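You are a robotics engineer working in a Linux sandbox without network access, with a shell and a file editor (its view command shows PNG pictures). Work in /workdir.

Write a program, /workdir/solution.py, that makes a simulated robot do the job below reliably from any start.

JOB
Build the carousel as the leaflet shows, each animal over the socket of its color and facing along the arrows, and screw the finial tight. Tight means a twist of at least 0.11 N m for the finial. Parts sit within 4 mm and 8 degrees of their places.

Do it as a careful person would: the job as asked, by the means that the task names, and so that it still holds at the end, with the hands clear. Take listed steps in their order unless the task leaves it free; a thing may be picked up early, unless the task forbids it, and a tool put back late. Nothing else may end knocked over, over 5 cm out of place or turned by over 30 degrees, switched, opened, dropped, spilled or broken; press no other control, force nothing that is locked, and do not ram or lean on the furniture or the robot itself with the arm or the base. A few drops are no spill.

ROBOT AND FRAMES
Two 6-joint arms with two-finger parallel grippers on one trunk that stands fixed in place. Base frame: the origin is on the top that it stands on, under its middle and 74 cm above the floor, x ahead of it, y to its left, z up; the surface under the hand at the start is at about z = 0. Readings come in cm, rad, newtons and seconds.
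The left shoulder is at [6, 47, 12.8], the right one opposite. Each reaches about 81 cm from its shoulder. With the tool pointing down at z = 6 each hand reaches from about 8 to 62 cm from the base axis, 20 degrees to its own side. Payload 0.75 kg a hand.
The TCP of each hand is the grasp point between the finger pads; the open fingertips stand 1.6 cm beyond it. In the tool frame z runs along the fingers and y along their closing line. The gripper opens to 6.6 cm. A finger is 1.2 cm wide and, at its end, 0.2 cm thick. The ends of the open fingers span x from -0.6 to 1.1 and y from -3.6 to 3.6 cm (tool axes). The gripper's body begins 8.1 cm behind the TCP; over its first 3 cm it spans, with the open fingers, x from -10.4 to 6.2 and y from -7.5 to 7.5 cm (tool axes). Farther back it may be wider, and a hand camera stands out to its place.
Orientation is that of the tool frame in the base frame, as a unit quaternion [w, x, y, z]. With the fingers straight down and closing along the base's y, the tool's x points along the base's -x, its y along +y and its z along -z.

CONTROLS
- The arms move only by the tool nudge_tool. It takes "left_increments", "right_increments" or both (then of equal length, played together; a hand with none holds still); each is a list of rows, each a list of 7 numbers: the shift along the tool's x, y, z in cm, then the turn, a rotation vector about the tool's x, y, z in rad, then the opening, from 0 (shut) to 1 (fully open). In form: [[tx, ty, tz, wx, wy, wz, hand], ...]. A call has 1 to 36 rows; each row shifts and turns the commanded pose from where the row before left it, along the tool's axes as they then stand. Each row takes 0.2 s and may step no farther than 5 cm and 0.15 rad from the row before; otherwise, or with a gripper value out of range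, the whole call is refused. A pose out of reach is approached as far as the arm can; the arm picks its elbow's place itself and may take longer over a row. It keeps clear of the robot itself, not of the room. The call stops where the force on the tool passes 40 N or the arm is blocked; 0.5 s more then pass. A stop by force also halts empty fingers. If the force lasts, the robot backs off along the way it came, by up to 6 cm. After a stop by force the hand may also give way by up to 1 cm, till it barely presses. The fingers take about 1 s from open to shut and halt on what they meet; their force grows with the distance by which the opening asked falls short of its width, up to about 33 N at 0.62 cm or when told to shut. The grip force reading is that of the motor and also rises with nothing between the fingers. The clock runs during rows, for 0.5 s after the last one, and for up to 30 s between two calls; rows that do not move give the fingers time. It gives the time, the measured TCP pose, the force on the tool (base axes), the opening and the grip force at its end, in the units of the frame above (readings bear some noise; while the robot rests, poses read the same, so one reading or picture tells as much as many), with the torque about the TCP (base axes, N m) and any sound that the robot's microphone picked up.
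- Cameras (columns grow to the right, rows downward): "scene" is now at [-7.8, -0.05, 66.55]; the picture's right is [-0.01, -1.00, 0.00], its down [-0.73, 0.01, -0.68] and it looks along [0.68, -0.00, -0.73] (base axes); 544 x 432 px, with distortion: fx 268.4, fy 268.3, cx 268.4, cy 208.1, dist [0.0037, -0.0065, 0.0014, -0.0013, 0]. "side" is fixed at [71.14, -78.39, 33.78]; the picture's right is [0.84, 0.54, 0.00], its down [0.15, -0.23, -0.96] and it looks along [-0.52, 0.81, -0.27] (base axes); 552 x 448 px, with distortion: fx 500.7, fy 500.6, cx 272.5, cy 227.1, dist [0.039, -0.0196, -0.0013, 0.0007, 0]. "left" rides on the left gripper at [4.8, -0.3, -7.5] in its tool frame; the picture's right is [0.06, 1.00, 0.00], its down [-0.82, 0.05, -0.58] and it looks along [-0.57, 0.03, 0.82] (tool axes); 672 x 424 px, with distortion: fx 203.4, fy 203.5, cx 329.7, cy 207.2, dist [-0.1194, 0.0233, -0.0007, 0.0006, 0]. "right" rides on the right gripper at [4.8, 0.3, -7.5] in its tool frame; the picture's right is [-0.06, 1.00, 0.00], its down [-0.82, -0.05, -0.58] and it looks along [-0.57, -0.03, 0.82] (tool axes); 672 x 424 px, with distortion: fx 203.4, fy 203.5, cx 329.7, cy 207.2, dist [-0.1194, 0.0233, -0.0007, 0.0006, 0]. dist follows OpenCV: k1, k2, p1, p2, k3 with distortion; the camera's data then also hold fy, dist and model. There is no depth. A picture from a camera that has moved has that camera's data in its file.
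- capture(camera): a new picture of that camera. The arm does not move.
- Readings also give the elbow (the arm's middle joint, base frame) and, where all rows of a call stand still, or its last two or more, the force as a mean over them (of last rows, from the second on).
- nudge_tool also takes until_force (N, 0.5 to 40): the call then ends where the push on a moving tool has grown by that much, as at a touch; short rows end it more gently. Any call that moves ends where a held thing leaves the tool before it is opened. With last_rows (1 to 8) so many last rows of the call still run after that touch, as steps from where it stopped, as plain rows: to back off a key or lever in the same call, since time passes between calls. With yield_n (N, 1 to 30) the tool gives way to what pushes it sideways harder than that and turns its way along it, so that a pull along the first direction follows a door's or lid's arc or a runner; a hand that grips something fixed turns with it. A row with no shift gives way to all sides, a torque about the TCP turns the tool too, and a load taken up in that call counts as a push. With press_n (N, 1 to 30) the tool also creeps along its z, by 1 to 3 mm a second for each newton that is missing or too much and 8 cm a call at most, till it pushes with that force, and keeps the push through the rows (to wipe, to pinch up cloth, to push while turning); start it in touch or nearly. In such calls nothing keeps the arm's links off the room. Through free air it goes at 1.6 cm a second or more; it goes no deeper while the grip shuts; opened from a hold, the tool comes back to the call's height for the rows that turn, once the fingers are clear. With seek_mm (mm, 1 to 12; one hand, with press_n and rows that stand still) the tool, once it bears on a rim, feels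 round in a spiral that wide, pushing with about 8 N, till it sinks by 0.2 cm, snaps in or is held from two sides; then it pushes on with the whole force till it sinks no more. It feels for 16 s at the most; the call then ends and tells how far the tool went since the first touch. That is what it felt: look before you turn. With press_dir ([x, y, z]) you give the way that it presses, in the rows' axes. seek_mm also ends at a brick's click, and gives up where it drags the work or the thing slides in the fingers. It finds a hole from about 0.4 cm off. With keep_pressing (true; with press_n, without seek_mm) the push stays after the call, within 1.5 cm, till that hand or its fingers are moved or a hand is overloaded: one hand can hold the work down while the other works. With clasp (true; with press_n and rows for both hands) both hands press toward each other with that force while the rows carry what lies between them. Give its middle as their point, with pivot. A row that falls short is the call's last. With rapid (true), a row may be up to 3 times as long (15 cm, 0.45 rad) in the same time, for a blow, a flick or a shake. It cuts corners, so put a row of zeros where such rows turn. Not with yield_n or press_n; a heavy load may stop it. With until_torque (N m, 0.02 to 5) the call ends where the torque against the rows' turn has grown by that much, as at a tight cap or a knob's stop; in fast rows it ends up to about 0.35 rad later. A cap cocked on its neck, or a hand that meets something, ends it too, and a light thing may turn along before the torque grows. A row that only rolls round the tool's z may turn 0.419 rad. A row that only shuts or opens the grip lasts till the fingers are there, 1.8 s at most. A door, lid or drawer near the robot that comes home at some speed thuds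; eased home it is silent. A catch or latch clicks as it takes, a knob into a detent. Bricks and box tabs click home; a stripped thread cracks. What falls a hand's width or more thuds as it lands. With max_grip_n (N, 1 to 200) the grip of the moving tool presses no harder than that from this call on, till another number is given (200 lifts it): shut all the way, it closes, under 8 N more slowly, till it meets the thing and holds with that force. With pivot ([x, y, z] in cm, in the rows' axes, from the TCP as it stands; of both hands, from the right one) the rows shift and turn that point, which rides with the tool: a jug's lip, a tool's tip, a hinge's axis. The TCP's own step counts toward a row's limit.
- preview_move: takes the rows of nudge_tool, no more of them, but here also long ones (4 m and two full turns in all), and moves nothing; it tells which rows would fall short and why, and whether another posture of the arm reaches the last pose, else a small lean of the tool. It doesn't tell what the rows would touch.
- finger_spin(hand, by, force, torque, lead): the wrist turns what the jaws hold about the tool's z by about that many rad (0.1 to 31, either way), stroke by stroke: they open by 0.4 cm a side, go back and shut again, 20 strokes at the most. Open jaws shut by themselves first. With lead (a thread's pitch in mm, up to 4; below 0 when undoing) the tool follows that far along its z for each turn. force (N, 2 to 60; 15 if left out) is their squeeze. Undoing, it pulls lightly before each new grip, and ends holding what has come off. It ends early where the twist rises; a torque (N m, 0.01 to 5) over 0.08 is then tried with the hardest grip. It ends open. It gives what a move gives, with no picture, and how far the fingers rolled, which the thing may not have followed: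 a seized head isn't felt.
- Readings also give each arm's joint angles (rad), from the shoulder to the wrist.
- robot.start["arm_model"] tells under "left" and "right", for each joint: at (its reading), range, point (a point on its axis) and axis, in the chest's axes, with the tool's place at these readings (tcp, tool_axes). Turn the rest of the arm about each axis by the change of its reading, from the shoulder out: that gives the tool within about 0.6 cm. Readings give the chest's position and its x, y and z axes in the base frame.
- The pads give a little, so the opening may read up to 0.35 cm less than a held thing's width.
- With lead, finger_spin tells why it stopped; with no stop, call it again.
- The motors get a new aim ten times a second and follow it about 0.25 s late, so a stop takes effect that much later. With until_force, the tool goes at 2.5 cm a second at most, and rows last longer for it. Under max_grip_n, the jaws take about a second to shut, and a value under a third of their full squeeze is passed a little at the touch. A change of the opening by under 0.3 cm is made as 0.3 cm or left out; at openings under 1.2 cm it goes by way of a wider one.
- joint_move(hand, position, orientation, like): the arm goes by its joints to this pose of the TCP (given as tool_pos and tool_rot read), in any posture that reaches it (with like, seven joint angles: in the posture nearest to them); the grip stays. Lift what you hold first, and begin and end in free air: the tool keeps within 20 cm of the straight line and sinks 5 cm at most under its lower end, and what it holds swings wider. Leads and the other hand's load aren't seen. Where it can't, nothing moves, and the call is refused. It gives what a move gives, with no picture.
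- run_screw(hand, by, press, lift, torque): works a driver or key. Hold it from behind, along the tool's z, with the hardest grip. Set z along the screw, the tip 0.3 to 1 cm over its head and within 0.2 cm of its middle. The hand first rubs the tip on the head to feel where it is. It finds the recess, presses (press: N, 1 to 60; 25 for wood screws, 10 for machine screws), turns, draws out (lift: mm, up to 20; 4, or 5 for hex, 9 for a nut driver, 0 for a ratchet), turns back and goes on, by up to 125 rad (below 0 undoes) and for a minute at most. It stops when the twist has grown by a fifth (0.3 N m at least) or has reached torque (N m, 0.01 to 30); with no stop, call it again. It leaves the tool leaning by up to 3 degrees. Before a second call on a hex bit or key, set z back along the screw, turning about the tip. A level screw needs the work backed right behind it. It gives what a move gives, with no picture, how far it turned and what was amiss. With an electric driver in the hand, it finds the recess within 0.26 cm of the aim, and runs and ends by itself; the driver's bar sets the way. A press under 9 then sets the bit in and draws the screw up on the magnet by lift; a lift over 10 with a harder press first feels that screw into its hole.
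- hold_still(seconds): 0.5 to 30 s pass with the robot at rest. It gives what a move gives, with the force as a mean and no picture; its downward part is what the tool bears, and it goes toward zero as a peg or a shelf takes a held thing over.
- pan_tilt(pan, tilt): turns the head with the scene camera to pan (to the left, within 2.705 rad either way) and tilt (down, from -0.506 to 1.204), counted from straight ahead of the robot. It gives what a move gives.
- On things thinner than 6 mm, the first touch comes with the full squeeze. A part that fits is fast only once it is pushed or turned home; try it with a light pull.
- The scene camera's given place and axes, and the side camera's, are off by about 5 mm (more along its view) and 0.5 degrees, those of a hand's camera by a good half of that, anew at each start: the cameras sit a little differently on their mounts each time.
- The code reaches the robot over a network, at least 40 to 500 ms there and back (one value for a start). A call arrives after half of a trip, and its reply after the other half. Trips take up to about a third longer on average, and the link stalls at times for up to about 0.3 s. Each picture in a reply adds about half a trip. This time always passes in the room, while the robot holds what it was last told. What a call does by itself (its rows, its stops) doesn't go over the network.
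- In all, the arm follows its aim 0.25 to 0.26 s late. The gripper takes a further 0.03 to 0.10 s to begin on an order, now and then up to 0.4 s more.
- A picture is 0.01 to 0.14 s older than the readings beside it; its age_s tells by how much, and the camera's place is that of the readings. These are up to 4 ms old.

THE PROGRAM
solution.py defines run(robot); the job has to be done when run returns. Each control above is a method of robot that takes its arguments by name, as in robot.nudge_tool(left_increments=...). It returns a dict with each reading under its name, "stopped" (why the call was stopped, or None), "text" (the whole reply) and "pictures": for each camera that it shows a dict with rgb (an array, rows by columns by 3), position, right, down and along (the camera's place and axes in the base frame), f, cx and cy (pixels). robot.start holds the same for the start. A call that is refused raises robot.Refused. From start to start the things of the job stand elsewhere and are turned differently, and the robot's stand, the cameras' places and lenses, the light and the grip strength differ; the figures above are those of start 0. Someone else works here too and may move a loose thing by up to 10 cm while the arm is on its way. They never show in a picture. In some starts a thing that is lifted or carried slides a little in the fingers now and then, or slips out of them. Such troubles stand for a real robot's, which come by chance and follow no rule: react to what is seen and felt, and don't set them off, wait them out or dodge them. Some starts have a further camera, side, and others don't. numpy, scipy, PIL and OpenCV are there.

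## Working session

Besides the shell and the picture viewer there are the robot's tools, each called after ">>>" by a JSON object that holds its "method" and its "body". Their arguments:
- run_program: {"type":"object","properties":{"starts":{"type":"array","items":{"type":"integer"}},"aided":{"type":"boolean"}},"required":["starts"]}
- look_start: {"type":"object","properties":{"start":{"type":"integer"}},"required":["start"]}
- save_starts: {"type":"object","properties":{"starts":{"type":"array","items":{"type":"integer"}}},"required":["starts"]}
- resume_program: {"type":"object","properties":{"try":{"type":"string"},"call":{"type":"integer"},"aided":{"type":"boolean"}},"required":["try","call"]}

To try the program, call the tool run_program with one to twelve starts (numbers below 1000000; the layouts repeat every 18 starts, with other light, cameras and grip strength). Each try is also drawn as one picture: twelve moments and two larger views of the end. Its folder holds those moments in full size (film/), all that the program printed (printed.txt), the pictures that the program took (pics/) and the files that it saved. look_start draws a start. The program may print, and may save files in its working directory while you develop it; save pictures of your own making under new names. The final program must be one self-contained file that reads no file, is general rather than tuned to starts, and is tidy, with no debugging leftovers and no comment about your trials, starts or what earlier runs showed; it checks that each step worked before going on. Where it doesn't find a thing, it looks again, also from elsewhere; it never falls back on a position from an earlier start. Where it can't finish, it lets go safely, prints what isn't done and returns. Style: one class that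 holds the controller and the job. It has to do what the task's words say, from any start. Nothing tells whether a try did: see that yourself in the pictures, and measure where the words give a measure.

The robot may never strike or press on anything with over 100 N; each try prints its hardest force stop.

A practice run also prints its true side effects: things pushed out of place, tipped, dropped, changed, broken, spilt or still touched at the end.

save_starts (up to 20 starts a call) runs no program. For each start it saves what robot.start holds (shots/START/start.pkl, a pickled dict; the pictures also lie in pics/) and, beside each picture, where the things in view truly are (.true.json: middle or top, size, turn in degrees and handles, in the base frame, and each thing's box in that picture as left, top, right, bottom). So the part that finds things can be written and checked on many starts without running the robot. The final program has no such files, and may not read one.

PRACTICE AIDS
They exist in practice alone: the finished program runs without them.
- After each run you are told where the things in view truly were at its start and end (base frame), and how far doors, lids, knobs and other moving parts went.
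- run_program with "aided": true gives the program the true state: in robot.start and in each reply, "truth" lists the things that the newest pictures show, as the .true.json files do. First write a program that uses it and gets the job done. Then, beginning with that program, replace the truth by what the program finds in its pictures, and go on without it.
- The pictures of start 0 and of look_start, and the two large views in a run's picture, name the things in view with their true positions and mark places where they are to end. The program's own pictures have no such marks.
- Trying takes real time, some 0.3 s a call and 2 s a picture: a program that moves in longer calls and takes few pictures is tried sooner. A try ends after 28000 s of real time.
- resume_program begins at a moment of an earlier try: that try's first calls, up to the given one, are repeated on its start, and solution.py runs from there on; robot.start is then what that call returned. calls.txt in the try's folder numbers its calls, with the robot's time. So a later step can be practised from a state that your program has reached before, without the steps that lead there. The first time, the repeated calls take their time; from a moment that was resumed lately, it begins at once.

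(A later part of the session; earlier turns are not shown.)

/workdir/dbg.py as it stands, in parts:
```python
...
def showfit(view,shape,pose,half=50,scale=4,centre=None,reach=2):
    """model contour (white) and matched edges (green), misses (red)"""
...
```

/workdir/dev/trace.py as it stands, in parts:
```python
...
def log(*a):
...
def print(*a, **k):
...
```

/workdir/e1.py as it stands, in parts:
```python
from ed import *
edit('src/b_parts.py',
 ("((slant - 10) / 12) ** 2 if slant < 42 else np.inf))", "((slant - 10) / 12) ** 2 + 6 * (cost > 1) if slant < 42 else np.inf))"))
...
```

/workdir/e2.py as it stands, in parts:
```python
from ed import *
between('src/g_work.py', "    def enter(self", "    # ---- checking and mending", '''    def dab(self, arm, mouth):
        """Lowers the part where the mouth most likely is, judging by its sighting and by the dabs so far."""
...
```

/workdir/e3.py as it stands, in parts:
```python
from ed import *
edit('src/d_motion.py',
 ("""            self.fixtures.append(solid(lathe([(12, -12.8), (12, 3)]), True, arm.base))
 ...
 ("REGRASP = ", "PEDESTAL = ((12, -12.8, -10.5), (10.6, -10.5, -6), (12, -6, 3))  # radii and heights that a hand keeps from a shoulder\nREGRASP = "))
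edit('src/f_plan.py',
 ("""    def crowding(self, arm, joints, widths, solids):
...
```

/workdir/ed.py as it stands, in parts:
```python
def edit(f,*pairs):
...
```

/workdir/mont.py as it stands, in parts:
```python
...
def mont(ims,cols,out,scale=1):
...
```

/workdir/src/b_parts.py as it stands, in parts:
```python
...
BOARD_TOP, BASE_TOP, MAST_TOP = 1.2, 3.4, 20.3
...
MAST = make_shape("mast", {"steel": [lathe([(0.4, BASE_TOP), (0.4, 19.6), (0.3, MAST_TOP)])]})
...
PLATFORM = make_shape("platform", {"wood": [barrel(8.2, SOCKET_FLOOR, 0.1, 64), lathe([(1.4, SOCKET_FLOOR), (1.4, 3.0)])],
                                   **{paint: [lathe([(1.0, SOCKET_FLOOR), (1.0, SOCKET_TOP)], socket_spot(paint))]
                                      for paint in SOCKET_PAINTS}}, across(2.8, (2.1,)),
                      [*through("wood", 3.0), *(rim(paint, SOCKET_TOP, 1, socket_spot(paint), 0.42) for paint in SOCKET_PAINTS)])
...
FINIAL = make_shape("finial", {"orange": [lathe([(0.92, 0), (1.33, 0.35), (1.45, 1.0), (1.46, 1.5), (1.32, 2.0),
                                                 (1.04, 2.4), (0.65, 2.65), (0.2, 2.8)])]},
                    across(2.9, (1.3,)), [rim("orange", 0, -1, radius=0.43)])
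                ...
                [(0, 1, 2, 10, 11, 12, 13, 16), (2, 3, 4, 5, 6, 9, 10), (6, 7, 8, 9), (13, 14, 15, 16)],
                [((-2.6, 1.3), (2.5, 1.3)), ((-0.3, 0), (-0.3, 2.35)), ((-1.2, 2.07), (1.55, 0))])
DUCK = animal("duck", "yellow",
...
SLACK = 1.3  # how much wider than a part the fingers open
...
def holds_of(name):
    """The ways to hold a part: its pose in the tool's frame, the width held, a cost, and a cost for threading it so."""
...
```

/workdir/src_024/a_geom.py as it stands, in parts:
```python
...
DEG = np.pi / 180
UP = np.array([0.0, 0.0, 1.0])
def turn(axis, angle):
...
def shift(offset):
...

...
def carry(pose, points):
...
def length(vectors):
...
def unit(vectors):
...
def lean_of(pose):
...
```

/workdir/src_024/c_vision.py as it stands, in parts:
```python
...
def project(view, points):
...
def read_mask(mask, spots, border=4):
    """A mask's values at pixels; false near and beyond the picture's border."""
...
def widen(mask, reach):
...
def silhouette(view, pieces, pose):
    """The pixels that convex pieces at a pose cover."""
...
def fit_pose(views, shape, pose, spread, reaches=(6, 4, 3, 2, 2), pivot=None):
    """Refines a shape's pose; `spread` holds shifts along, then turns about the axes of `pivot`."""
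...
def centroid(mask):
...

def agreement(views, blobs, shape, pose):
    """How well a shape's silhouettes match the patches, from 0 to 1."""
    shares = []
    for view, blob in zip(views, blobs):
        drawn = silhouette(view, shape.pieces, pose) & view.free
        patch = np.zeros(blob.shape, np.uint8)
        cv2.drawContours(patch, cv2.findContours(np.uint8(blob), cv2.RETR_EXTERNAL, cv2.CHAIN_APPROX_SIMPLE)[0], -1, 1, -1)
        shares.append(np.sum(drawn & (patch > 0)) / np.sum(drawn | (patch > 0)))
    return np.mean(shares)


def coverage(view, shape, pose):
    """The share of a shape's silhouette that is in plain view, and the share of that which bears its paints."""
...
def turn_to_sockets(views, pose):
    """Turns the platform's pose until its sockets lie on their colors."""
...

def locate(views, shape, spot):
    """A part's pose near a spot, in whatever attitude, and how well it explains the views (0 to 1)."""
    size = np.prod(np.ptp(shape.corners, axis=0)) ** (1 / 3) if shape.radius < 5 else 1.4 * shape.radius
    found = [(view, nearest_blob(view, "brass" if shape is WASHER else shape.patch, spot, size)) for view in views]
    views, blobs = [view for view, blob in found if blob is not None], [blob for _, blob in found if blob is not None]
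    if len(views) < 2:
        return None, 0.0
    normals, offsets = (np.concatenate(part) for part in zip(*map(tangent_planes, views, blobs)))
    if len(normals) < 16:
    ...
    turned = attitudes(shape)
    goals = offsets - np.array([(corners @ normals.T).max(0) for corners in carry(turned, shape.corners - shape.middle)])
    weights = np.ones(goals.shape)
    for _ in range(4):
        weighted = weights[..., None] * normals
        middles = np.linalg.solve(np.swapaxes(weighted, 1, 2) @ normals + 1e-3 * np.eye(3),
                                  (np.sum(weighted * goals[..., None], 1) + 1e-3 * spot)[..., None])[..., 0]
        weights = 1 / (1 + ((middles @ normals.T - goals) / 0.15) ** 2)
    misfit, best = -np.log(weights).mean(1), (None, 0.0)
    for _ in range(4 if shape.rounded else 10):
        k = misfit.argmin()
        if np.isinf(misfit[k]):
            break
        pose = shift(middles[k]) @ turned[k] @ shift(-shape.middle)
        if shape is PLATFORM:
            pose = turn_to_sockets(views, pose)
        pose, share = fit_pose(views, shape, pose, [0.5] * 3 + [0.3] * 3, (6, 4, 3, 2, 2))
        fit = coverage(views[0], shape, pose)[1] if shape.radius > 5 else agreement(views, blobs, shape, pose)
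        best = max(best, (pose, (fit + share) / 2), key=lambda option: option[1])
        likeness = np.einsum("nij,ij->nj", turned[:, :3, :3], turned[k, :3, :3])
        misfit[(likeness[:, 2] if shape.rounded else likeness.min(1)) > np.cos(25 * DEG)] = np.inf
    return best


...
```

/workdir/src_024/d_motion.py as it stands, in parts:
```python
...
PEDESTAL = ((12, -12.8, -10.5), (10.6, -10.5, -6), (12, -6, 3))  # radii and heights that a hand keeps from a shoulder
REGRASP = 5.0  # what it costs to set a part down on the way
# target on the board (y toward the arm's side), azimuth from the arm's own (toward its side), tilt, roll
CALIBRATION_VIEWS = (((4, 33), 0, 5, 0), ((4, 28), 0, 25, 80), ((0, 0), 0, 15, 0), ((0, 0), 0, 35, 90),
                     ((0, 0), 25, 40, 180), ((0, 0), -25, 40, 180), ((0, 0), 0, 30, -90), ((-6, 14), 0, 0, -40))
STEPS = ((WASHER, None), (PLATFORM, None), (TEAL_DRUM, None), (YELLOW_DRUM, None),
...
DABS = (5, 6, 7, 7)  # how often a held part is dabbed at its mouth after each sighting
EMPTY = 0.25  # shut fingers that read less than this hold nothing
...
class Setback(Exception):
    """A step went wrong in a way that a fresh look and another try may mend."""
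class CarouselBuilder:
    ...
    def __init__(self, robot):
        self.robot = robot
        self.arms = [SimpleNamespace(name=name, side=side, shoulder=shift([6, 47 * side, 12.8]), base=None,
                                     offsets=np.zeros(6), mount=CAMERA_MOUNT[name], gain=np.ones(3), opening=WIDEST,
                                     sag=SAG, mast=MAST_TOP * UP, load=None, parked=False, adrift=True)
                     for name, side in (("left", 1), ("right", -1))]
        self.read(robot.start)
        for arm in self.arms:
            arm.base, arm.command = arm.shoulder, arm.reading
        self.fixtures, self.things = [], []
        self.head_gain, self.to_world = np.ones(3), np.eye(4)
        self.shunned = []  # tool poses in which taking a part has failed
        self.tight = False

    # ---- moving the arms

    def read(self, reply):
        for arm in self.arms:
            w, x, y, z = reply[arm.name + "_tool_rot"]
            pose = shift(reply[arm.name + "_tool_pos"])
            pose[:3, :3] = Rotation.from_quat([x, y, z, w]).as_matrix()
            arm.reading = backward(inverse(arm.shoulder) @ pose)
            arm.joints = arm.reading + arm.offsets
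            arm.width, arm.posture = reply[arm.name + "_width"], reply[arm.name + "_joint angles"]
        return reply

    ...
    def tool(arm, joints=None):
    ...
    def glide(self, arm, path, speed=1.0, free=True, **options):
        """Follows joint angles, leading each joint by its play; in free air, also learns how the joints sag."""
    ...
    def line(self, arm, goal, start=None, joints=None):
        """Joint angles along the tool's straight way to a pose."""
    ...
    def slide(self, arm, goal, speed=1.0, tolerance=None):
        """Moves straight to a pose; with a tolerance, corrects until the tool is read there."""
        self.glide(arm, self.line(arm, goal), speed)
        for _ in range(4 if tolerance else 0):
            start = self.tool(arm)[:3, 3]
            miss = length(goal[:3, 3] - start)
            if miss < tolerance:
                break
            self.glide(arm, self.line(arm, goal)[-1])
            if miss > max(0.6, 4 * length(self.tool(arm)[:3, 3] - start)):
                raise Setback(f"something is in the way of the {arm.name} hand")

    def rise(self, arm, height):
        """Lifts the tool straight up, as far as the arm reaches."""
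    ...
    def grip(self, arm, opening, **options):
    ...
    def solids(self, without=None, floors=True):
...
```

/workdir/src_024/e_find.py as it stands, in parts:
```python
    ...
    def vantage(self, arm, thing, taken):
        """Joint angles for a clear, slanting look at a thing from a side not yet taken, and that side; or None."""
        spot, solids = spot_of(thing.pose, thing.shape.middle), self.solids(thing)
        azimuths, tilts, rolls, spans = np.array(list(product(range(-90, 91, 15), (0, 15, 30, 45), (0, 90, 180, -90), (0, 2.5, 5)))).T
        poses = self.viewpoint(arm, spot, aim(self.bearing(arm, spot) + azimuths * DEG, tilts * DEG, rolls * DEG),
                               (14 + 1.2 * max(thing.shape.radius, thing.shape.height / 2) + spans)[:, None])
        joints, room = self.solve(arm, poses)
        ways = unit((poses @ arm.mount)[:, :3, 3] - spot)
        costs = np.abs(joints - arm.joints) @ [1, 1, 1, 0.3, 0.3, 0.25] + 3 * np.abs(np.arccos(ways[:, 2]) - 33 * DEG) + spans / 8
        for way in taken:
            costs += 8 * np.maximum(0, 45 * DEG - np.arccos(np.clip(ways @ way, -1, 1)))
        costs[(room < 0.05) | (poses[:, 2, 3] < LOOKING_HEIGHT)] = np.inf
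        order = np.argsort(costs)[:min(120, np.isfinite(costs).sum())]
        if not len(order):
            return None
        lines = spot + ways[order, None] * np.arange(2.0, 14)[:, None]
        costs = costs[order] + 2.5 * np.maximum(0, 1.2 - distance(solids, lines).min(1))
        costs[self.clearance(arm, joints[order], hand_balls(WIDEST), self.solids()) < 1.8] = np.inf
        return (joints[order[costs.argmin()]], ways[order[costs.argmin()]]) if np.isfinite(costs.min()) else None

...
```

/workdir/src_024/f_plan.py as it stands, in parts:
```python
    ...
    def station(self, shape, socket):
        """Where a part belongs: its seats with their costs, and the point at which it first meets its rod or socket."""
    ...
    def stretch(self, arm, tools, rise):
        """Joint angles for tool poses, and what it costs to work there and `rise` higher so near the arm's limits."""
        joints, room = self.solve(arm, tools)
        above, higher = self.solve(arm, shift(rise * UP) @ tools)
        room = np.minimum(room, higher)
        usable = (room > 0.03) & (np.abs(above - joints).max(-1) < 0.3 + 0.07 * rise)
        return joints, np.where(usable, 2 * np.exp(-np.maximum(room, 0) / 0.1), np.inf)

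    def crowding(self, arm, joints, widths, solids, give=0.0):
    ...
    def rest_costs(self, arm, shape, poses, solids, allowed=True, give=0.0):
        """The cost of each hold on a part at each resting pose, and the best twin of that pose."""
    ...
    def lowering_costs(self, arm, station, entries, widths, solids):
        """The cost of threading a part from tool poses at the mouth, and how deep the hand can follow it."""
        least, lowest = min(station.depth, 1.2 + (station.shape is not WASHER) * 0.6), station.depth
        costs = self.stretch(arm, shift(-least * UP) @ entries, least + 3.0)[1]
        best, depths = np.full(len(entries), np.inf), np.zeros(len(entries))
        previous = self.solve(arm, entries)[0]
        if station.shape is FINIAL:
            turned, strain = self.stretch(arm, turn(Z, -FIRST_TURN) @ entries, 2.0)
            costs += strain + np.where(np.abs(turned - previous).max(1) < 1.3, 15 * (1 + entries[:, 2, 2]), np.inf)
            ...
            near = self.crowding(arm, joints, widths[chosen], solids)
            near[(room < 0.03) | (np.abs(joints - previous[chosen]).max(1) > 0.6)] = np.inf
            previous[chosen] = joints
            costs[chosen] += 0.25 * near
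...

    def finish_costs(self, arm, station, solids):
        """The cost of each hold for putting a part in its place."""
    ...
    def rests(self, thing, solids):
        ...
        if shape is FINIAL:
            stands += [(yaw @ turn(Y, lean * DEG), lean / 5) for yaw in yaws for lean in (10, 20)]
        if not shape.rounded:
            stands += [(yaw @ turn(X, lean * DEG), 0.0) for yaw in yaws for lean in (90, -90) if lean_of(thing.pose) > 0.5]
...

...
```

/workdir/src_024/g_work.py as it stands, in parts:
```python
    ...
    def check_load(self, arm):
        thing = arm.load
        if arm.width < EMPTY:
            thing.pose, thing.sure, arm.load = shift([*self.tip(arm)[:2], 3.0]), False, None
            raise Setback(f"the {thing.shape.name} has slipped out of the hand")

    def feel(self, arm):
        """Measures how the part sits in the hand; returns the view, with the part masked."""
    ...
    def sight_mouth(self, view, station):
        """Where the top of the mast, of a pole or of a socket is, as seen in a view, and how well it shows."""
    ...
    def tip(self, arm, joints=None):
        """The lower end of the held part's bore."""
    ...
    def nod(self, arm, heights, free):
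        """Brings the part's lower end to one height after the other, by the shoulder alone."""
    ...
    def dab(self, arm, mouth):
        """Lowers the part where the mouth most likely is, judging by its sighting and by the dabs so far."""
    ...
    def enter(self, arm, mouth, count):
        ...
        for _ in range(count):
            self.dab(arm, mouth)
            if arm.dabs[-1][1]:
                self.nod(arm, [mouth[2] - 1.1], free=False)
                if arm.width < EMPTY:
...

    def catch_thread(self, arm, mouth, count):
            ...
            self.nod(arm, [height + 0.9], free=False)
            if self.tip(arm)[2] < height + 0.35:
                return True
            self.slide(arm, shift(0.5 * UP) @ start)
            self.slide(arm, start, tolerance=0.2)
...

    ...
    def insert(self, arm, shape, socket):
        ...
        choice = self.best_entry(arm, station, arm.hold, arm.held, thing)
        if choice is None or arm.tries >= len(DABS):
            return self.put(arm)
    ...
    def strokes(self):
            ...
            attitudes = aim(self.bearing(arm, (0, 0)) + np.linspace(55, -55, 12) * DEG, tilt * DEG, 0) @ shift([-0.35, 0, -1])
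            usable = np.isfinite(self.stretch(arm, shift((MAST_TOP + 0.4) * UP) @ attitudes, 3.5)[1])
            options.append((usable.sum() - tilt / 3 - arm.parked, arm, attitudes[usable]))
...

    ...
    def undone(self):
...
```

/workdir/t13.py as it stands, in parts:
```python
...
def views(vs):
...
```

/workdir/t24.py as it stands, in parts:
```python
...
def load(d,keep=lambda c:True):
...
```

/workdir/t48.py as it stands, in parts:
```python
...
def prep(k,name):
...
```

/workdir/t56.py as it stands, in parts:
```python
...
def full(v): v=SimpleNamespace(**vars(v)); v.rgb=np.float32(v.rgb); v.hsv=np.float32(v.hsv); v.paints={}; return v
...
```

View /workdir/v/a.png

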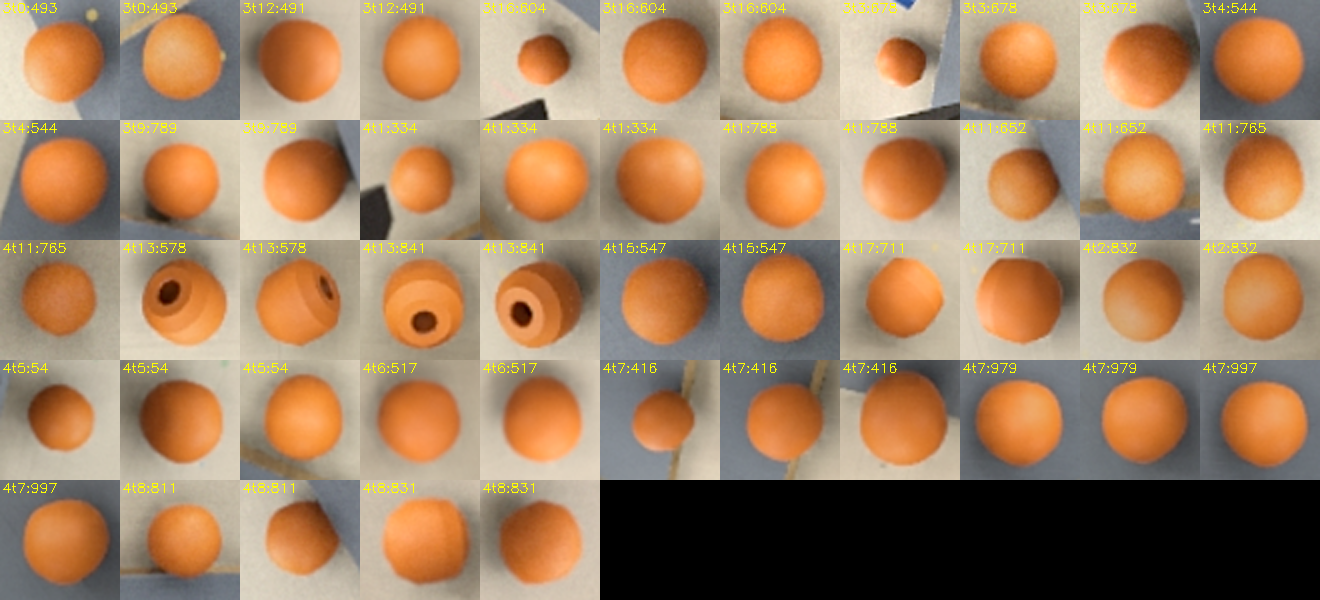

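```bash
cd /workdir && python3 - <<'E'
from ed import *
edit('src/b_parts.py',("[((-2.6, 1.3), (2.5, 1.3)), ((-0.3, 0), (-0.3, 2.35)), ((-1.2, 2.07), (1.55, 0))])","[((-2.6, 1.3), (2.5, 1.3)), ((-2.6, 1.7), (2.5, 1.7)), ((-0.3, 0), (-0.3, 2.35))])"))
edit('src/c_vision.py',
("""def agreement(views, blobs, shape, pose):""",'''def filled(blob):
    patch = np.zeros(blob.shape, np.uint8)
    return cv2.drawContours(patch, cv2.findContours(np.uint8(blob), cv2.RETR_EXTERNAL, cv2.CHAIN_APPROX_SIMPLE)[0], -1, 1, -1) > 0


def agreement(views, blobs, shape, pose):'''),
("""        drawn = silhouette(view, shape.pieces, pose) & view.free
        patch = np.zeros(blob.shape, np.uint8)
        cv2.drawContours(patch, cv2.findContours(np.uint8(blob), cv2.RETR_EXTERNAL, cv2.CHAIN_APPROX_SIMPLE)[0], -1, 1, -1)
        shares.append(np.sum(drawn & (patch > 0)) / np.sum(drawn | (patch > 0)))
""","""        drawn, patch = silhouette(view, shape.pieces, pose) & view.free, filled(blob)
        shares.append(np.sum(drawn & patch) / np.sum(drawn | patch))
"""),
("""def locate(views, shape, spot):""",'''def hole_agrees(view, poses):
    """Which poses of the finial have its hole where a dark spot shows on it, or turned away if none does."""
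    rays, value = poses[:, :3, 3] - view.pose[:3, 3], view.hsv[..., 2]
    facing, scale = np.sum(unit(rays) * poses[:, :3, 2], 1), view.focal[0] / length(rays).mean()
    around = cv2.morphologyEx(value, cv2.MORPH_CLOSE, cv2.getStructuringElement(cv2.MORPH_ELLIPSE, (int(1.2 * scale) | 1,) * 2))
    dark = (value < 0.6 * around) & ~widen(~(silhouette(view, FINIAL.pieces, poses[0]) & view.free), 2)
    spots = project(view, poses[:, :3, 3])
    if dark.sum() < 0.06 * scale ** 2:
        return (facing < 0.45) | ~read_mask(view.free, spots)
    return (facing > 0.1) & (length(spots - centroid(dark)) < 0.5 * scale) | (dark.sum() < 0.15 * scale ** 2) & (facing < 0.45)


def locate(views, shape, spot):'''),
("""    misfit, best = -np.log(weights).mean(1), (None, 0.0)
    for _ in range(4 if shape.rounded else 10):
        k = misfit.argmin()
        if np.isinf(misfit[k]):
            break
        pose = shift(middles[k]) @ turned[k] @ shift(-shape.middle)
        if shape is PLATFORM:
            pose = turn_to_sockets(views, pose)
        pose, share = fit_pose(views, shape, pose, [0.5] * 3 + [0.3] * 3, (6, 4, 3, 2, 2))
        fit = coverage(views[0], shape, pose)[1] if shape.radius > 5 else agreement(views, blobs, shape, pose)
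        best = max(best, (pose, (fit + share) / 2), key=lambda option: option[1])
""","""    poses, misfit, best = shift(middles) @ turned @ shift(-shape.middle), -np.log(weights).mean(1), (None, 0.0)
    if shape is FINIAL:
        misfit[0] = 0
        misfit[~np.all([hole_agrees(view, poses) for view in views], 0)] = np.inf
    for _ in range(4 if shape.rounded else 10):
        k = misfit.argmin()
        if np.isinf(misfit[k]):
            break
        favored = shape is FINIAL and k == 0  # its outline says little, and it mostly stands upright
        pose = turn_to_sockets(views, poses[k]) if shape is PLATFORM else poses[k]
        pose, share = fit_pose(views, shape, pose, [0.5] * 3 + [1e-4 if favored else 0.3] * 3)
        fit = coverage(views[0], shape, pose)[1] if shape.radius > 5 else agreement(views, blobs, shape, pose)
        best = max(best, (pose, (fit + share) / 2 + 0.04 * favored), key=lambda option: option[1])
"""))
edit('src/d_motion.py',
("""            arm.width, arm.posture = reply[arm.name + "_width"], reply[arm.name + "_joint angles"]
""","""            arm.width, arm.force, arm.posture = (reply[f"{arm.name}_{key}"] for key in ("width", "force", "joint angles"))
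"""),
("""            if miss < tolerance:
                break
            self.glide(arm, self.line(arm, goal)[-1])
""","""            if miss < tolerance:
                break
            if start[2] > goal[2, 3] + 0.5 and arm.force[2] > 20:
                raise Setback(f"the {arm.name} hand has come down on something")
            self.glide(arm, self.line(arm, goal)[-1])
"""))
edit('src/e_find.py',("range(-90, 91, 15), (0, 15, 30, 45)","range(-180, 180, 15), (0, 15, 30, 45)"),("[:min(120, np.isfinite(costs).sum())]","[:min(400, np.isfinite(costs).sum())]"))
edit('src/f_plan.py',
("""        usable = (room > 0.03) & (np.abs(above - joints).max(-1) < 0.3 + 0.07 * rise)
        return joints, np.where(usable, 2 * np.exp(-np.maximum(room, 0) / 0.1), np.inf)
""","""        usable = (room > 0) & (np.abs(above - joints).max(-1) < 0.3 + 0.07 * rise)
        return joints, np.where(usable, 2 * np.exp(-np.maximum(room, 0) / 0.1) + STRAINED * (room < 0.04), np.inf)
"""),
("near[(room < 0.03) |","near[(room < 0.01) |"),
("""            stands += [(yaw @ turn(Y, lean * DEG), lean / 5) for yaw in yaws for lean in (10, 20)]
""","""            stands += [(yaw @ turn(Y, lean * DEG), 1 + lean / 30) for yaw in yaws for lean in FINIAL_FACETS
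                       if (lean + 20) * DEG < lean_of(thing.pose)]
"""))
edit('src/d_motion.py',("""REGRASP = 5.0  # what it costs to set a part down on the way
""","""REGRASP = 5.0  # what it costs to set a part down on the way
STRAINED = 8.0  # what it costs to work at the very limits of an arm
FINIAL_FACETS = (43, 88, 118)  # leans, in degrees, at which the finial stays put
"""))
edit('src/g_work.py',
("""        thing = arm.load
        if arm.width < EMPTY:
            thing.pose, thing.sure, arm.load = shift([*self.tip(arm)[:2], 3.0]), False, None
""",'''        """Opens fingers that have lost their part, since they may have shut on a rod instead."""
        thing = arm.load
        if thing and arm.width < min(1.0, arm.held - 0.55):
            thing.pose, thing.sure, arm.load = shift([*self.tip(arm)[:2], 3.0]), False, None
            self.grip(arm, 2 * SLACK)
'''),
("""                if arm.width < EMPTY:
                    return True
""",""),
("""            self.dab(arm, mouth)
            axis = shift(self.tip(arm))
""","""            self.dab(arm, mouth)
            axis, doubtful = shift(self.tip(arm)), self.tip(arm)[2] > mouth[2] + 0.4
"""),
("""            if self.tip(arm)[2] < height + 0.35:
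                return True
""","""            if self.tip(arm)[2] < height + 0.35 and doubtful:
                self.nod(arm, [height + 1.5], free=False)
            if self.tip(arm)[2] < height + 0.35:
                return True
"""),
("if choice is None or arm.tries >= len(DABS):","if choice is None or arm.tries >= (1 if shape is FINIAL else len(DABS)):"),
("usable = np.isfinite(self.stretch(arm, shift((MAST_TOP + 0.4) * UP) @ attitudes, 3.5)[1])","usable = self.stretch(arm, shift((MAST_TOP + 0.4) * UP) @ attitudes, 3.5)[1] < STRAINED"),
("""        for arm in self.arms:
            if not arm.parked:
                with suppress(Setback, self.robot.Refused):
                    self.rise(arm, 2.5)
        return False
""","""        for arm in self.arms:
            with suppress(Setback, self.robot.Refused):
                if arm.load:
                    self.grip(arm, 0)
                    self.check_load(arm)
            with suppress(Setback, self.robot.Refused):
                if not arm.parked:
                    self.rise(arm, 2.5)
        return False
"""))
E
python3 build.py dev/e20.py; cat > t57.py <<'E'
from t56 import *
for run,c,lean,spot,vs in sets:
    vs=[full(v) for v in vs]; r=[locate(vs[:n],FINIAL,spot) for n in range(2,len(vs)+1)]
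    print(run,c,lean,' | '.join('None' if p is None else 'lean %3.0f sc %.2f z %.2f'%(lean_of(p)/DEG,s,carry(p,FINIAL.corners)[:,2].min()) for p,s in r))
print([ (run[4:],k) for run,k,hold,v in hands if not hole_agrees(full(v),(v.tool@hold)[None])[0]], len(hands))
E
timeout 570 python3 t57.py
```

```text
023_start0 493 0 lean   0 sc 0.85 z 1.12
023_start12 491 0 lean   0 sc 0.96 z -0.01
023_start16 604 0 lean   0 sc 0.96 z 0.05 | lean   0 sc 0.93 z -0.02
023_start3 678 0 lean   0 sc 0.84 z 0.09 | lean   0 sc 0.88 z 0.05 | lean   0 sc 0.82 z 0.06
023_start4 544 0 lean   0 sc 0.97 z 1.27
023_start9 789 0 lean   0 sc 0.87 z 0.04
024_start1 334 0 lean   0 sc 0.82 z -0.04 | lean   0 sc 0.86 z -0.07 | lean   0 sc 0.84 z -0.09 | lean   0 sc 0.85 z -0.02
024_start1 788 79 lean   0 sc 0.80 z -0.05
024_start11 652 20 lean   0 sc 0.83 z 0.07
024_start11 765 0 lean   0 sc 0.93 z 0.16
024_start13 578 61 lean 124 sc 0.89 z 0.05
024_start13 841 180 lean 180 sc 0.92 z 0.01
024_start15 547 0 lean   0 sc 0.95 z 1.29
024_start17 711 90 None | lean  88 sc 0.84 z 0.08
024_start2 832 0 lean   0 sc 0.91 z 0.01
024_start5 54 0 lean   0 sc 0.93 z 0.13 | lean   0 sc 0.91 z 0.19 | lean   0 sc 0.90 z 0.12
024_start6 517 0 lean   0 sc 0.96 z 0.03
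024_start7 416 0 lean   0 sc 0.95 z 1.26 | lean   0 sc 0.95 z 1.24 | lean   0 sc 0.94 z 1.26
024_start7 979 0 lean   0 sc 0.91 z 1.29
024_start7 997 76 lean   0 sc 0.87 z 1.29
024_start8 811 90 None | lean   0 sc 0.87 z 0.14
024_start8 831 43 lean  43 sc 0.87 z -0.06
[('start12', 859), ('start16', 970), ('start16', 973), ('start16', 975), ('start3', 917), ('start3', 920), ('start3', 922), ('start4', 777), ('start4', 779), ('start1', 777), ('start1', 799), ('start1', 801), ('start11', 757), ('start13', 780), ('start13', 782), ('start13', 784), ('start13', 832), ('start17', 725), ('start17', 727), ('start2', 840), ('start2', 843), ('start2', 845), ('start5', 872), ('start5', 875), ('start6', 950), ('start7', 1009), ('start8', 822), ('start8', 843), ('start8', 845)] 61
```

```bash
cd /workdir && sed -n 286,322p runs/024_start6/trace.txt | cut -c1-250; (timeout 500 python3 t20.py q 10 14 7 | cut -c1-260)
```

```text
 sweep 721
 plan right cost 1.4 w 2.8 tilt 38 at [2.2 -42.6 0.9] lean 53 
  feel 732 [-0.5 0.8 -0.6 0.2 2.9 0.1] sh 0.89 w 2.51
-- crown ring None call 732 t 1178.8
  feel 734 [-0.4 -0.0 0.7 0.1 1.3 0.0] sh 0.72 w 2.51
  mouth [-0.0 2.1 0.0] sh 0.40
  feel 737 [-0.1 -0.1 0.5 0.1 1.5 0.1] sh 0.76 w 2.51
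  enter False [0.9 -0.3 -0.2] [0.5 -1.6 -0.4] [-0.4 -0.3 -0.1] [1.2 2.7 -0.2] [-0.7 0.3 -0.1]
Setback: the crown ring does not go in
-- crown ring None call 764 t 1240.9
  feel 766 [-0.0 0.1 -0.1 0.0 0.6 -0.0] sh 0.79 w 2.51
  mouth [0.0 2.4 0.0] sh 0.47
  feel 768 [-0.1 -0.1 0.3 0.1 0.9 0.1] sh 0.73 w 2.51
  enter False [-0.4 0.9 -0.5] [1.6 0.8 -0.5] [-1.9 -1.9 -0.1] [-2.0 1.7 -0.4] [2.3 0.8 -0.4] [-2.6 0.3 -0.1]
Setback: the crown ring does not go in
-- crown ring None call 802 t 1311.4
  feel 804 [-1.2 0.1 -0.7 -0.0 0.1 -0.0] sh 0.80 w 2.49
  mouth [1.1 2.3 0.0] sh 0.48
  feel 806 [-0.0 -0.2 0.2 0.0 -0.4 0.0] sh 0.78 w 2.49
  enter False [0.5 -2.3 -0.8] [1.4 -0.9 -0.7] [3.4 1.7 -0.4] [3.1 0.5 -0.7] [1.6 -0.4 -0.5] [-0.7 4.4 -0.8] [-0.3 1.7 -0.8]
Setback: the crown ring does not go in
-- crown ring None call 847 t 1395.5
  feel 849 [0.0 0.2 -0.3 0.0 0.3 0.0] sh 0.79 w 2.49
  mouth [0.3 2.5 0.0] sh 0.47
  feel 851 [-0.0 -0.2 0.2 0.0 -0.3 0.0] sh 0.77 w 2.49
  enter False [-1.2 1.9 -0.5] [-1.1 -1.4 -0.8] [0.2 -2.7 -0.7] [2.1 3.2 -0.5] [-2.8 0.1 -0.4] [0.1 -4.7 -0.7] [-2.5 1.6 -0.5]
Setback: the crown ring does not go in
-- crown ring None call 898 t 1485.0
  feel 900 [0.5 0.1 -1.1 -0.1 -0.1 -0.1] sh 0.95 w 2.49
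  release 902 [2.28 -42.48 0.99] F [-5 0 11]
  anchor 905  
 examine 909 crown ring -> crown ring [2.3 -42.5 0.9] lean 49
-- crown ring None call 909 t 1502.4
 sweep 910
 plan right cost 1.4 w 2.8 tilt 38 at [2.3 -42.5 0.9] lean 49 
  feel 921 [-0.3 0.8 -0.5 0.1 1.1 0.0] sh 0.91 w 2.51
-- crown ring None call 921 t 1516.8
== 10
long bead   green  10.1 2.2s  [r w1.9 pick az -88 tilt 38 top -> rest [ -7. -17.] lean 0] [r w1.9 pick az -15 tilt 38 top -> az 120 tilt 38 top drop 0.0]
whale       blue    6.5 1.9s  [l w1.6 pick az-117 tilt  0 top -> az  90 tilt  0 top drop 1.6]
== 14
rabbit      pink   28.6 10.3s  [l w5.1 pick az 155 tilt 23 top -> rest [ 0. 23.] lean 90] [l w5.1 pick az-150 tilt 38 top -> rest [10. 19.] lean 0] [l w1.6 pick az  30 tilt 38 top -> az  -0 tilt 38 top drop 0.0]
duck        yellow  7.3 2.2s  [r w1.6 pick az 100 tilt  0 top -> rest [-19.  -8.] lean 0] [l w1.6 pick az-120 tilt 38 top -> az  -0 tilt 38 top drop 0.0]
finial              7.3 0.5s  [r w2.9 pick az 105 tilt 45 top -> az  45 tilt 45 top drop 0.0]
== 7
rabbit      pink   26.0 10.6s  [l w5.1 pick az 171 tilt 15 top -> rest [-21.   7.] lean 90] [r w5.1 pick az 120 tilt 30 top -> rest [ -7. -15.] lean 0] [r w1.6 pick az  90 tilt 38 top -> az  -0 tilt 38 top drop 0.0]
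duck        yellow  7.3 1.4s  [r w1.6 pick az-128 tilt  0 top -> rest [-20. -16.] lean 0] [l w1.6 pick az-120 tilt 38 top -> az  -0 tilt 38 top drop 0.0]
snail       green   7.0 1.2s  [r w1.6 pick az 180 tilt 15 top -> rest [-21. -16.] lean 0] [l w1.6 pick az-120 tilt 38 top -> az -90 tilt 38 top drop 0.0]
finial             21.1 0.6s  [r w2.9 pick az  90 tilt 38 top -> az  45 tilt 38 top drop 0.0]
```

```bash
cd /workdir && cat > t58.py <<'E'
from t48 import *
for k in (7,14,10):
    b,th,st=prep(k,'finial'); solids=b.solids(th,False); H=holds_of('finial')
    fin=np.array([b.finish_costs(a,st,solids) for a in b.arms]); tilt=180-lean_of(H.poses)/DEG
    print(k,th.pose[:3,3].round(1),'finish',fin.min(1).round(1),[tilt[f.argmin()].round() for f in fin], 'mast from shoulders',[length(a.base[:2,3]).round(1) for a in b.arms])
    rests,extra=b.rests(th,solids); print(rests[:,:2,3].round().tolist())
    T=np.array([b.rest_costs(a,FINIAL,rests,solids)[0] for a in b.arms]); print(T.min(2).round(1)); print((T+fin[:,None]).min(2).round(1))
    for f in fin: print({int(t):f[np.abs(tilt-t)<.1].min().round(1) for t in np.unique(tilt.round(1)) if np.isfinite(f[np.abs(tilt-t)<.1].min())})
E
timeout 500 python3 t58.py; sed -n 322,332p runs/024_start6/trace.txt | cut -c1-200; timeout 300 python3 t25.py half=70 size=330 y=215 024_start6:732,737,768,900,921,923,925,926 2>&1 | tail -1
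```

```text
7 [ -1.5 -42.2   0. ] finish [1.5 4.7] [np.float64(15.0), np.float64(38.0)] mast from shoulders [np.float64(51.4), np.float64(58.1)]
[[-20.0, 10.0], [-19.0, -11.0], [-19.0, 1.0], [-1.0, -35.0], [0.0, -22.0], [0.0, 22.0], [8.0, -18.0], [10.0, 18.0]]
[[0.4 0.4 0.4 inf 0.9 0.4 inf 0.4]
 [0.5 0.4 0.4 0.4 0.4 inf 0.4 inf]]
[[1.9 1.9 1.9 inf 7.6 1.9 inf 1.9]
 [5.1 5.1 5.2 5.1 5.1 inf 5.1 inf]]
{7: np.float64(2.3), 15: np.float64(1.5), 22: np.float64(2.2), 30: np.float64(3.0), 37: np.float64(3.7), 45: np.float64(5.3), 52: np.float64(7.4), 60: np.float64(10.2), 67: np.float64(13.8), 75: np.float64(18.1)}
{37: np.float64(4.7), 45: np.float64(5.5), 52: np.float64(7.5), 60: np.float64(10.3), 67: np.float64(13.9), 75: np.float64(18.2)}
14 [ -4.9 -47.8   0. ] finish [1.5 5.7] [np.float64(15.0), np.float64(45.0)] mast from shoulders [np.float64(51.2), np.float64(59.0)]
[[-20.0, 10.0], [-19.0, -10.0], [-19.0, -0.0], [-4.0, -35.0], [0.0, -22.0], [0.0, 22.0], [8.0, -18.0], [10.0, 18.0]]
[[0.4 0.4 0.4 inf 0.8 0.4 inf 0.4]
 [0.5 0.4 0.4 0.4 0.4 inf 0.4 inf]]
[[ 1.9  1.9  1.9  inf  6.9  1.9  inf  1.9]
 [ 7.4  7.6 13.9  6.1  6.1  inf  6.3  inf]]
{7: np.float64(2.1), 15: np.float64(1.5), 22: np.float64(2.2), 30: np.float64(3.0), 37: np.float64(3.7), 45: np.float64(5.3), 52: np.float64(7.4), 60: np.float64(10.2), 67: np.float64(13.8), 75: np.float64(18.1)}
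{37: np.float64(13.4), 45: np.float64(5.7), 52: np.float64(7.5), 60: np.float64(10.4), 67: np.float64(13.9), 75: np.float64(18.2)}
10 [-17.6  -9.5   0. ] finish [2.  1.7] [np.float64(15.0), np.float64(15.0)] mast from shoulders [np.float64(52.4), np.float64(52.3)]
[[-19.0, -12.0], [-19.0, 13.0], [-16.0, -0.0], [0.0, -22.0], [0.0, 22.0], [8.0, -18.0], [10.0, 18.0]]
[[0.5 0.4 0.5 inf 0.4 inf 0.4]
 [0.4 0.5 0.5 0.4 inf 0.4 inf]]
[[2.5 2.4 3.3 inf 2.4 inf 2.4]
 [2.1 2.2 3.8 2.1 inf 2.1 inf]]
{7: np.float64(3.4), 15: np.float64(2.0), 22: np.float64(2.3), 30: np.float64(3.1), 37: np.float64(3.8), 45: np.float64(5.3), 52: np.float64(7.4), 60: np.float64(10.2), 67: np.float64(13.8), 75: np.float64(18.1)}
{7: np.float64(3.5), 15: np.float64(1.7), 22: np.float64(2.2), 30: np.float64(3.1), 37: np.float64(3.7), 45: np.float64(5.3), 52: np.float64(7.4), 60: np.float64(10.2), 67: np.float64(13.8), 75: np.float64(18.1)}
-- crown ring None call 921 t 1516.8
  feel 923 [-0.6 -0.0 1.0 0.1 1.9 0.1] sh 0.78 w 2.51
  mouth [-1.3 -4.7 -0.0] sh 0.46
  feel 925 [-0.2 0.0 0.4 0.2 1.4 0.1] sh 0.80 w 2.51
  feel 938 [-0.1 0.1 0.2 -0.1 -1.5 -0.1] sh 0.71 w 2.51
  enter True [-0.6 -1.0 -0.2] [0.4 1.8 -6.4] [0.2 1.5 -12.3]
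  release 939 [-0.14 -0.39 18.30] F [6 13 1]
  verify crown ring [-3.1 -3.0 -2.1 0.1 -0.0 -0.2] sh 0.94 cov [0.84 0.79]
-- finial None call 942 t 1548.0
 sweep 943
 plan right cost 3.2 w 2.9 tilt 22 at [-17.8 -19.9 0.0] lean 0 
KeyError: 926
```

```bash
cd /workdir && cat > t59.py <<'E'
# mouth sightings: RUN:call,...
from t24 import *; from dbg import *; from solution import *
ims=[]
for a in sys.argv[1:]:
    run,cs=a.split(':'); cs=list(map(int,cs.split(','))); V=load(run,lambda c:c in cs)
    for c in cs:
        v=V[c]; b=v.b; arm=v.arm; b.look=lambda a:v; b.check_load=lambda a:None; shape=arm.load.shape
        st=b.station(shape,b.undone()[0][1]); b.feel(arm); m,sh=b.sight_mouth(v,st)
        print(run,c,shape.name,((m-st.mouth)*10).round(1),round(sh,2))
        im=showfit(v,MAST,shift(m-st.mouth),40,5,project(v,[st.mouth])[0]); cv2.putText(im,'%s:%d'%(run[9:],c),(5,20),0,.7,(0,255,255),2); ims.append(im)
mont(ims,4,'v/a.png')
E
for r in runs/02[34]_*; do echo $r $(grep -A3 "^-- crown" $r/trace.txt | grep -B1 mouth | grep -v "^--" | awk '/feel/{printf "%s ", $2} /mouth/{printf "%s%s%s sh%s; ", $2,$3,$4,$6}') $(sed -n '/^-- crown/,/^-- finial/p' $r/trace.txt | grep "enter True" | awk '{print $(NF-2),$(NF-1),$NF}'); done; timeout 400 python3 t59.py 024_start6:734,766,849,923
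```

```text
runs/023_start0 1163 [-1.80.70.0] sh0.42; 1195 [-1.10.50.0] sh0.54; [0.1 -0.6 -13.5]
runs/023_start12 817 [-0.1-1.9-0.0] sh0.52; [1.2 0.9 -15.3]
runs/023_start16 905 [-1.6-5.20.0] sh0.57; 930 [0.90.10.0] sh0.39; [-1.5 0.2 -11.7]
runs/023_start3 863 [1.4-0.30.0] sh0.51; [1.0 0.1 -8.0]
runs/023_start4 749 [-0.7-0.9-0.0] sh0.52; [-0.3 1.6 -10.5]
runs/023_start9 761 [0.31.50.0] sh0.74; [-0.3 -0.0 -7.8]
runs/024_start1 747 [-0.7-2.20.0] sh0.45; [0.1 -0.1 -7.8]
runs/024_start10
runs/024_start11 728 [0.3-3.40.0] sh0.63; [-0.6 1.4 -7.5]
runs/024_start13 745 [2.0-1.00.0] sh0.73; [-0.8 -0.3 -9.0]
runs/024_start14
runs/024_start15 818 [1.2-1.50.0] sh0.51; [-1.1 1.7 -12.7]
runs/024_start17 689 [-0.1-1.9-0.0] sh0.37; [0.0 -1.1 -10.0]
runs/024_start2 804 [2.3-1.5-0.0] sh0.65; [-1.3 0.3 -8.0]
runs/024_start5 830 [-0.70.50.0] sh0.50; [1.6 -0.4 -9.2]
runs/024_start6 734 [-0.02.10.0] sh0.40; 766 [0.02.40.0] sh0.47; 804 [1.12.30.0] sh0.48; 849 [0.32.50.0] sh0.47; 923 [-1.3-4.7-0.0] sh0.46; [0.2 1.5 -12.3]
runs/024_start7 920 [0.6-3.30.0] sh0.39; [-1.4 2.0 -11.7]
runs/024_start8 785 [1.0-1.2-0.0] sh0.71; [0.4 -0.2 -8.2]Traceback (most recent call last):
  File "/workdir/t59.py", line 8, in <module>
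    st=b.station(shape,b.undone()[0][1]); b.feel(arm); m,sh=b.sight_mouth(v,st)
                                          ~~~~~~^^^^^
  File "/workdir/solution.py", line 1925, in g
    if after: after(b, r, x, *a, **k)
              ~~~~~^^^^^^^^^^^^^^^^^^
  File "/workdir/solution.py", line 1943, in <lambda>
    _wrap('feel', lambda b, v, h0, arm: log('  feel', _c(b), _pads(arm.hold, h0), 'sh %.2f w %.2f' % (arm.share, arm.width)), lambda b, arm: arm.hold)
                                                      ~~^^^
  File "/workdir/solution.py", line 1930, in <lambda>
    _c = lambda b: BASE_CALL + len(b.robot.log)
                                   ^^^^^^^^^^^
AttributeError: 'NoneType' object has no attribute 'log'
```

View /workdir/v/a.png

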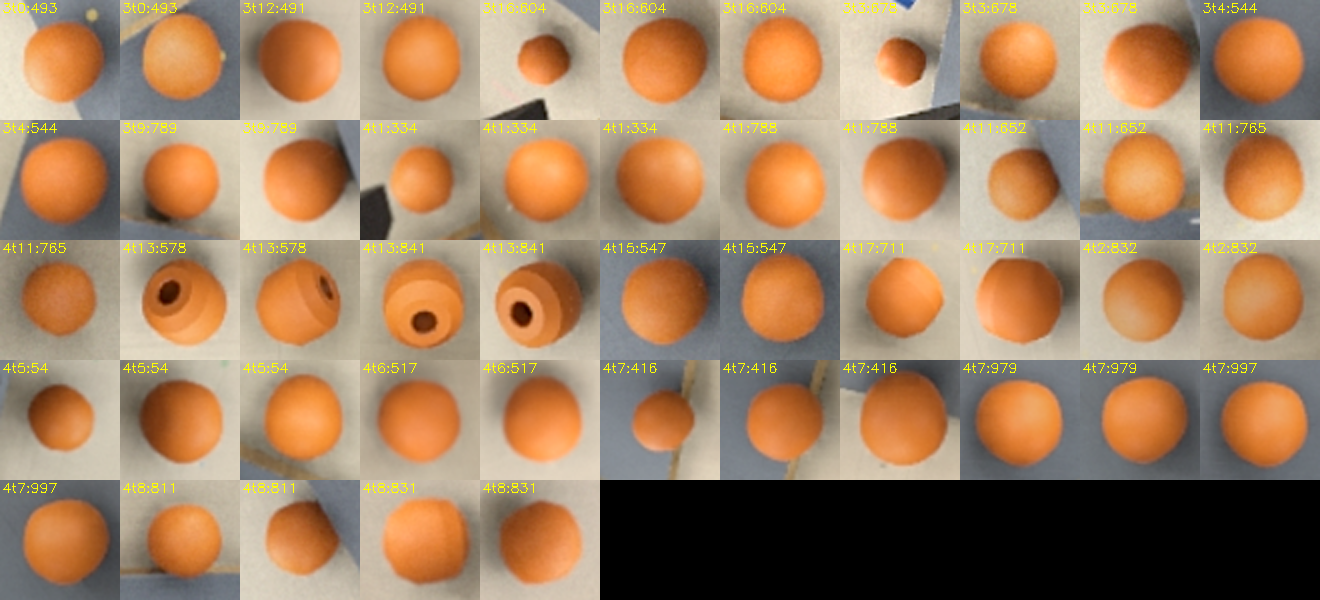

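```bash
cd /workdir && sed -i "s/b.feel(arm); m,sh=b.sight_mouth(v,st)/RAW['feel'](b,arm); m,sh=RAW['sight_mouth'](b,v,st)/" t59.py && timeout 500 python3 t59.py 024_start6:734,766,849,923 023_start16:905,930 024_start7:920 024_start17:689 024_start13:745 024_start1:747 023_start0:1163 024_start11:728
```

```text
024_start6 734 crown ring [-0.   2.1  0. ] 0.4
024_start6 766 crown ring [0.  2.4 0. ] 0.47
024_start6 849 crown ring [0.3 2.5 0. ] 0.47
024_start6 923 crown ring [-1.3 -4.7 -0. ] 0.46
023_start16 905 crown ring [-1.6 -5.2  0. ] 0.56
023_start16 930 crown ring [0.9 0.1 0. ] 0.39
024_start7 920 crown ring [ 0.6 -3.3  0. ] 0.39
024_start17 689 crown ring [-0.1 -1.9 -0. ] 0.37
024_start13 745 crown ring [ 2. -1.  0.] 0.73
024_start1 747 crown ring [-0.7 -2.2  0. ] 0.45
023_start0 1163 crown ring [-1.8  0.7  0. ] 0.42
024_start11 728 crown ring [ 0.3 -3.4  0. ] 0.63
```

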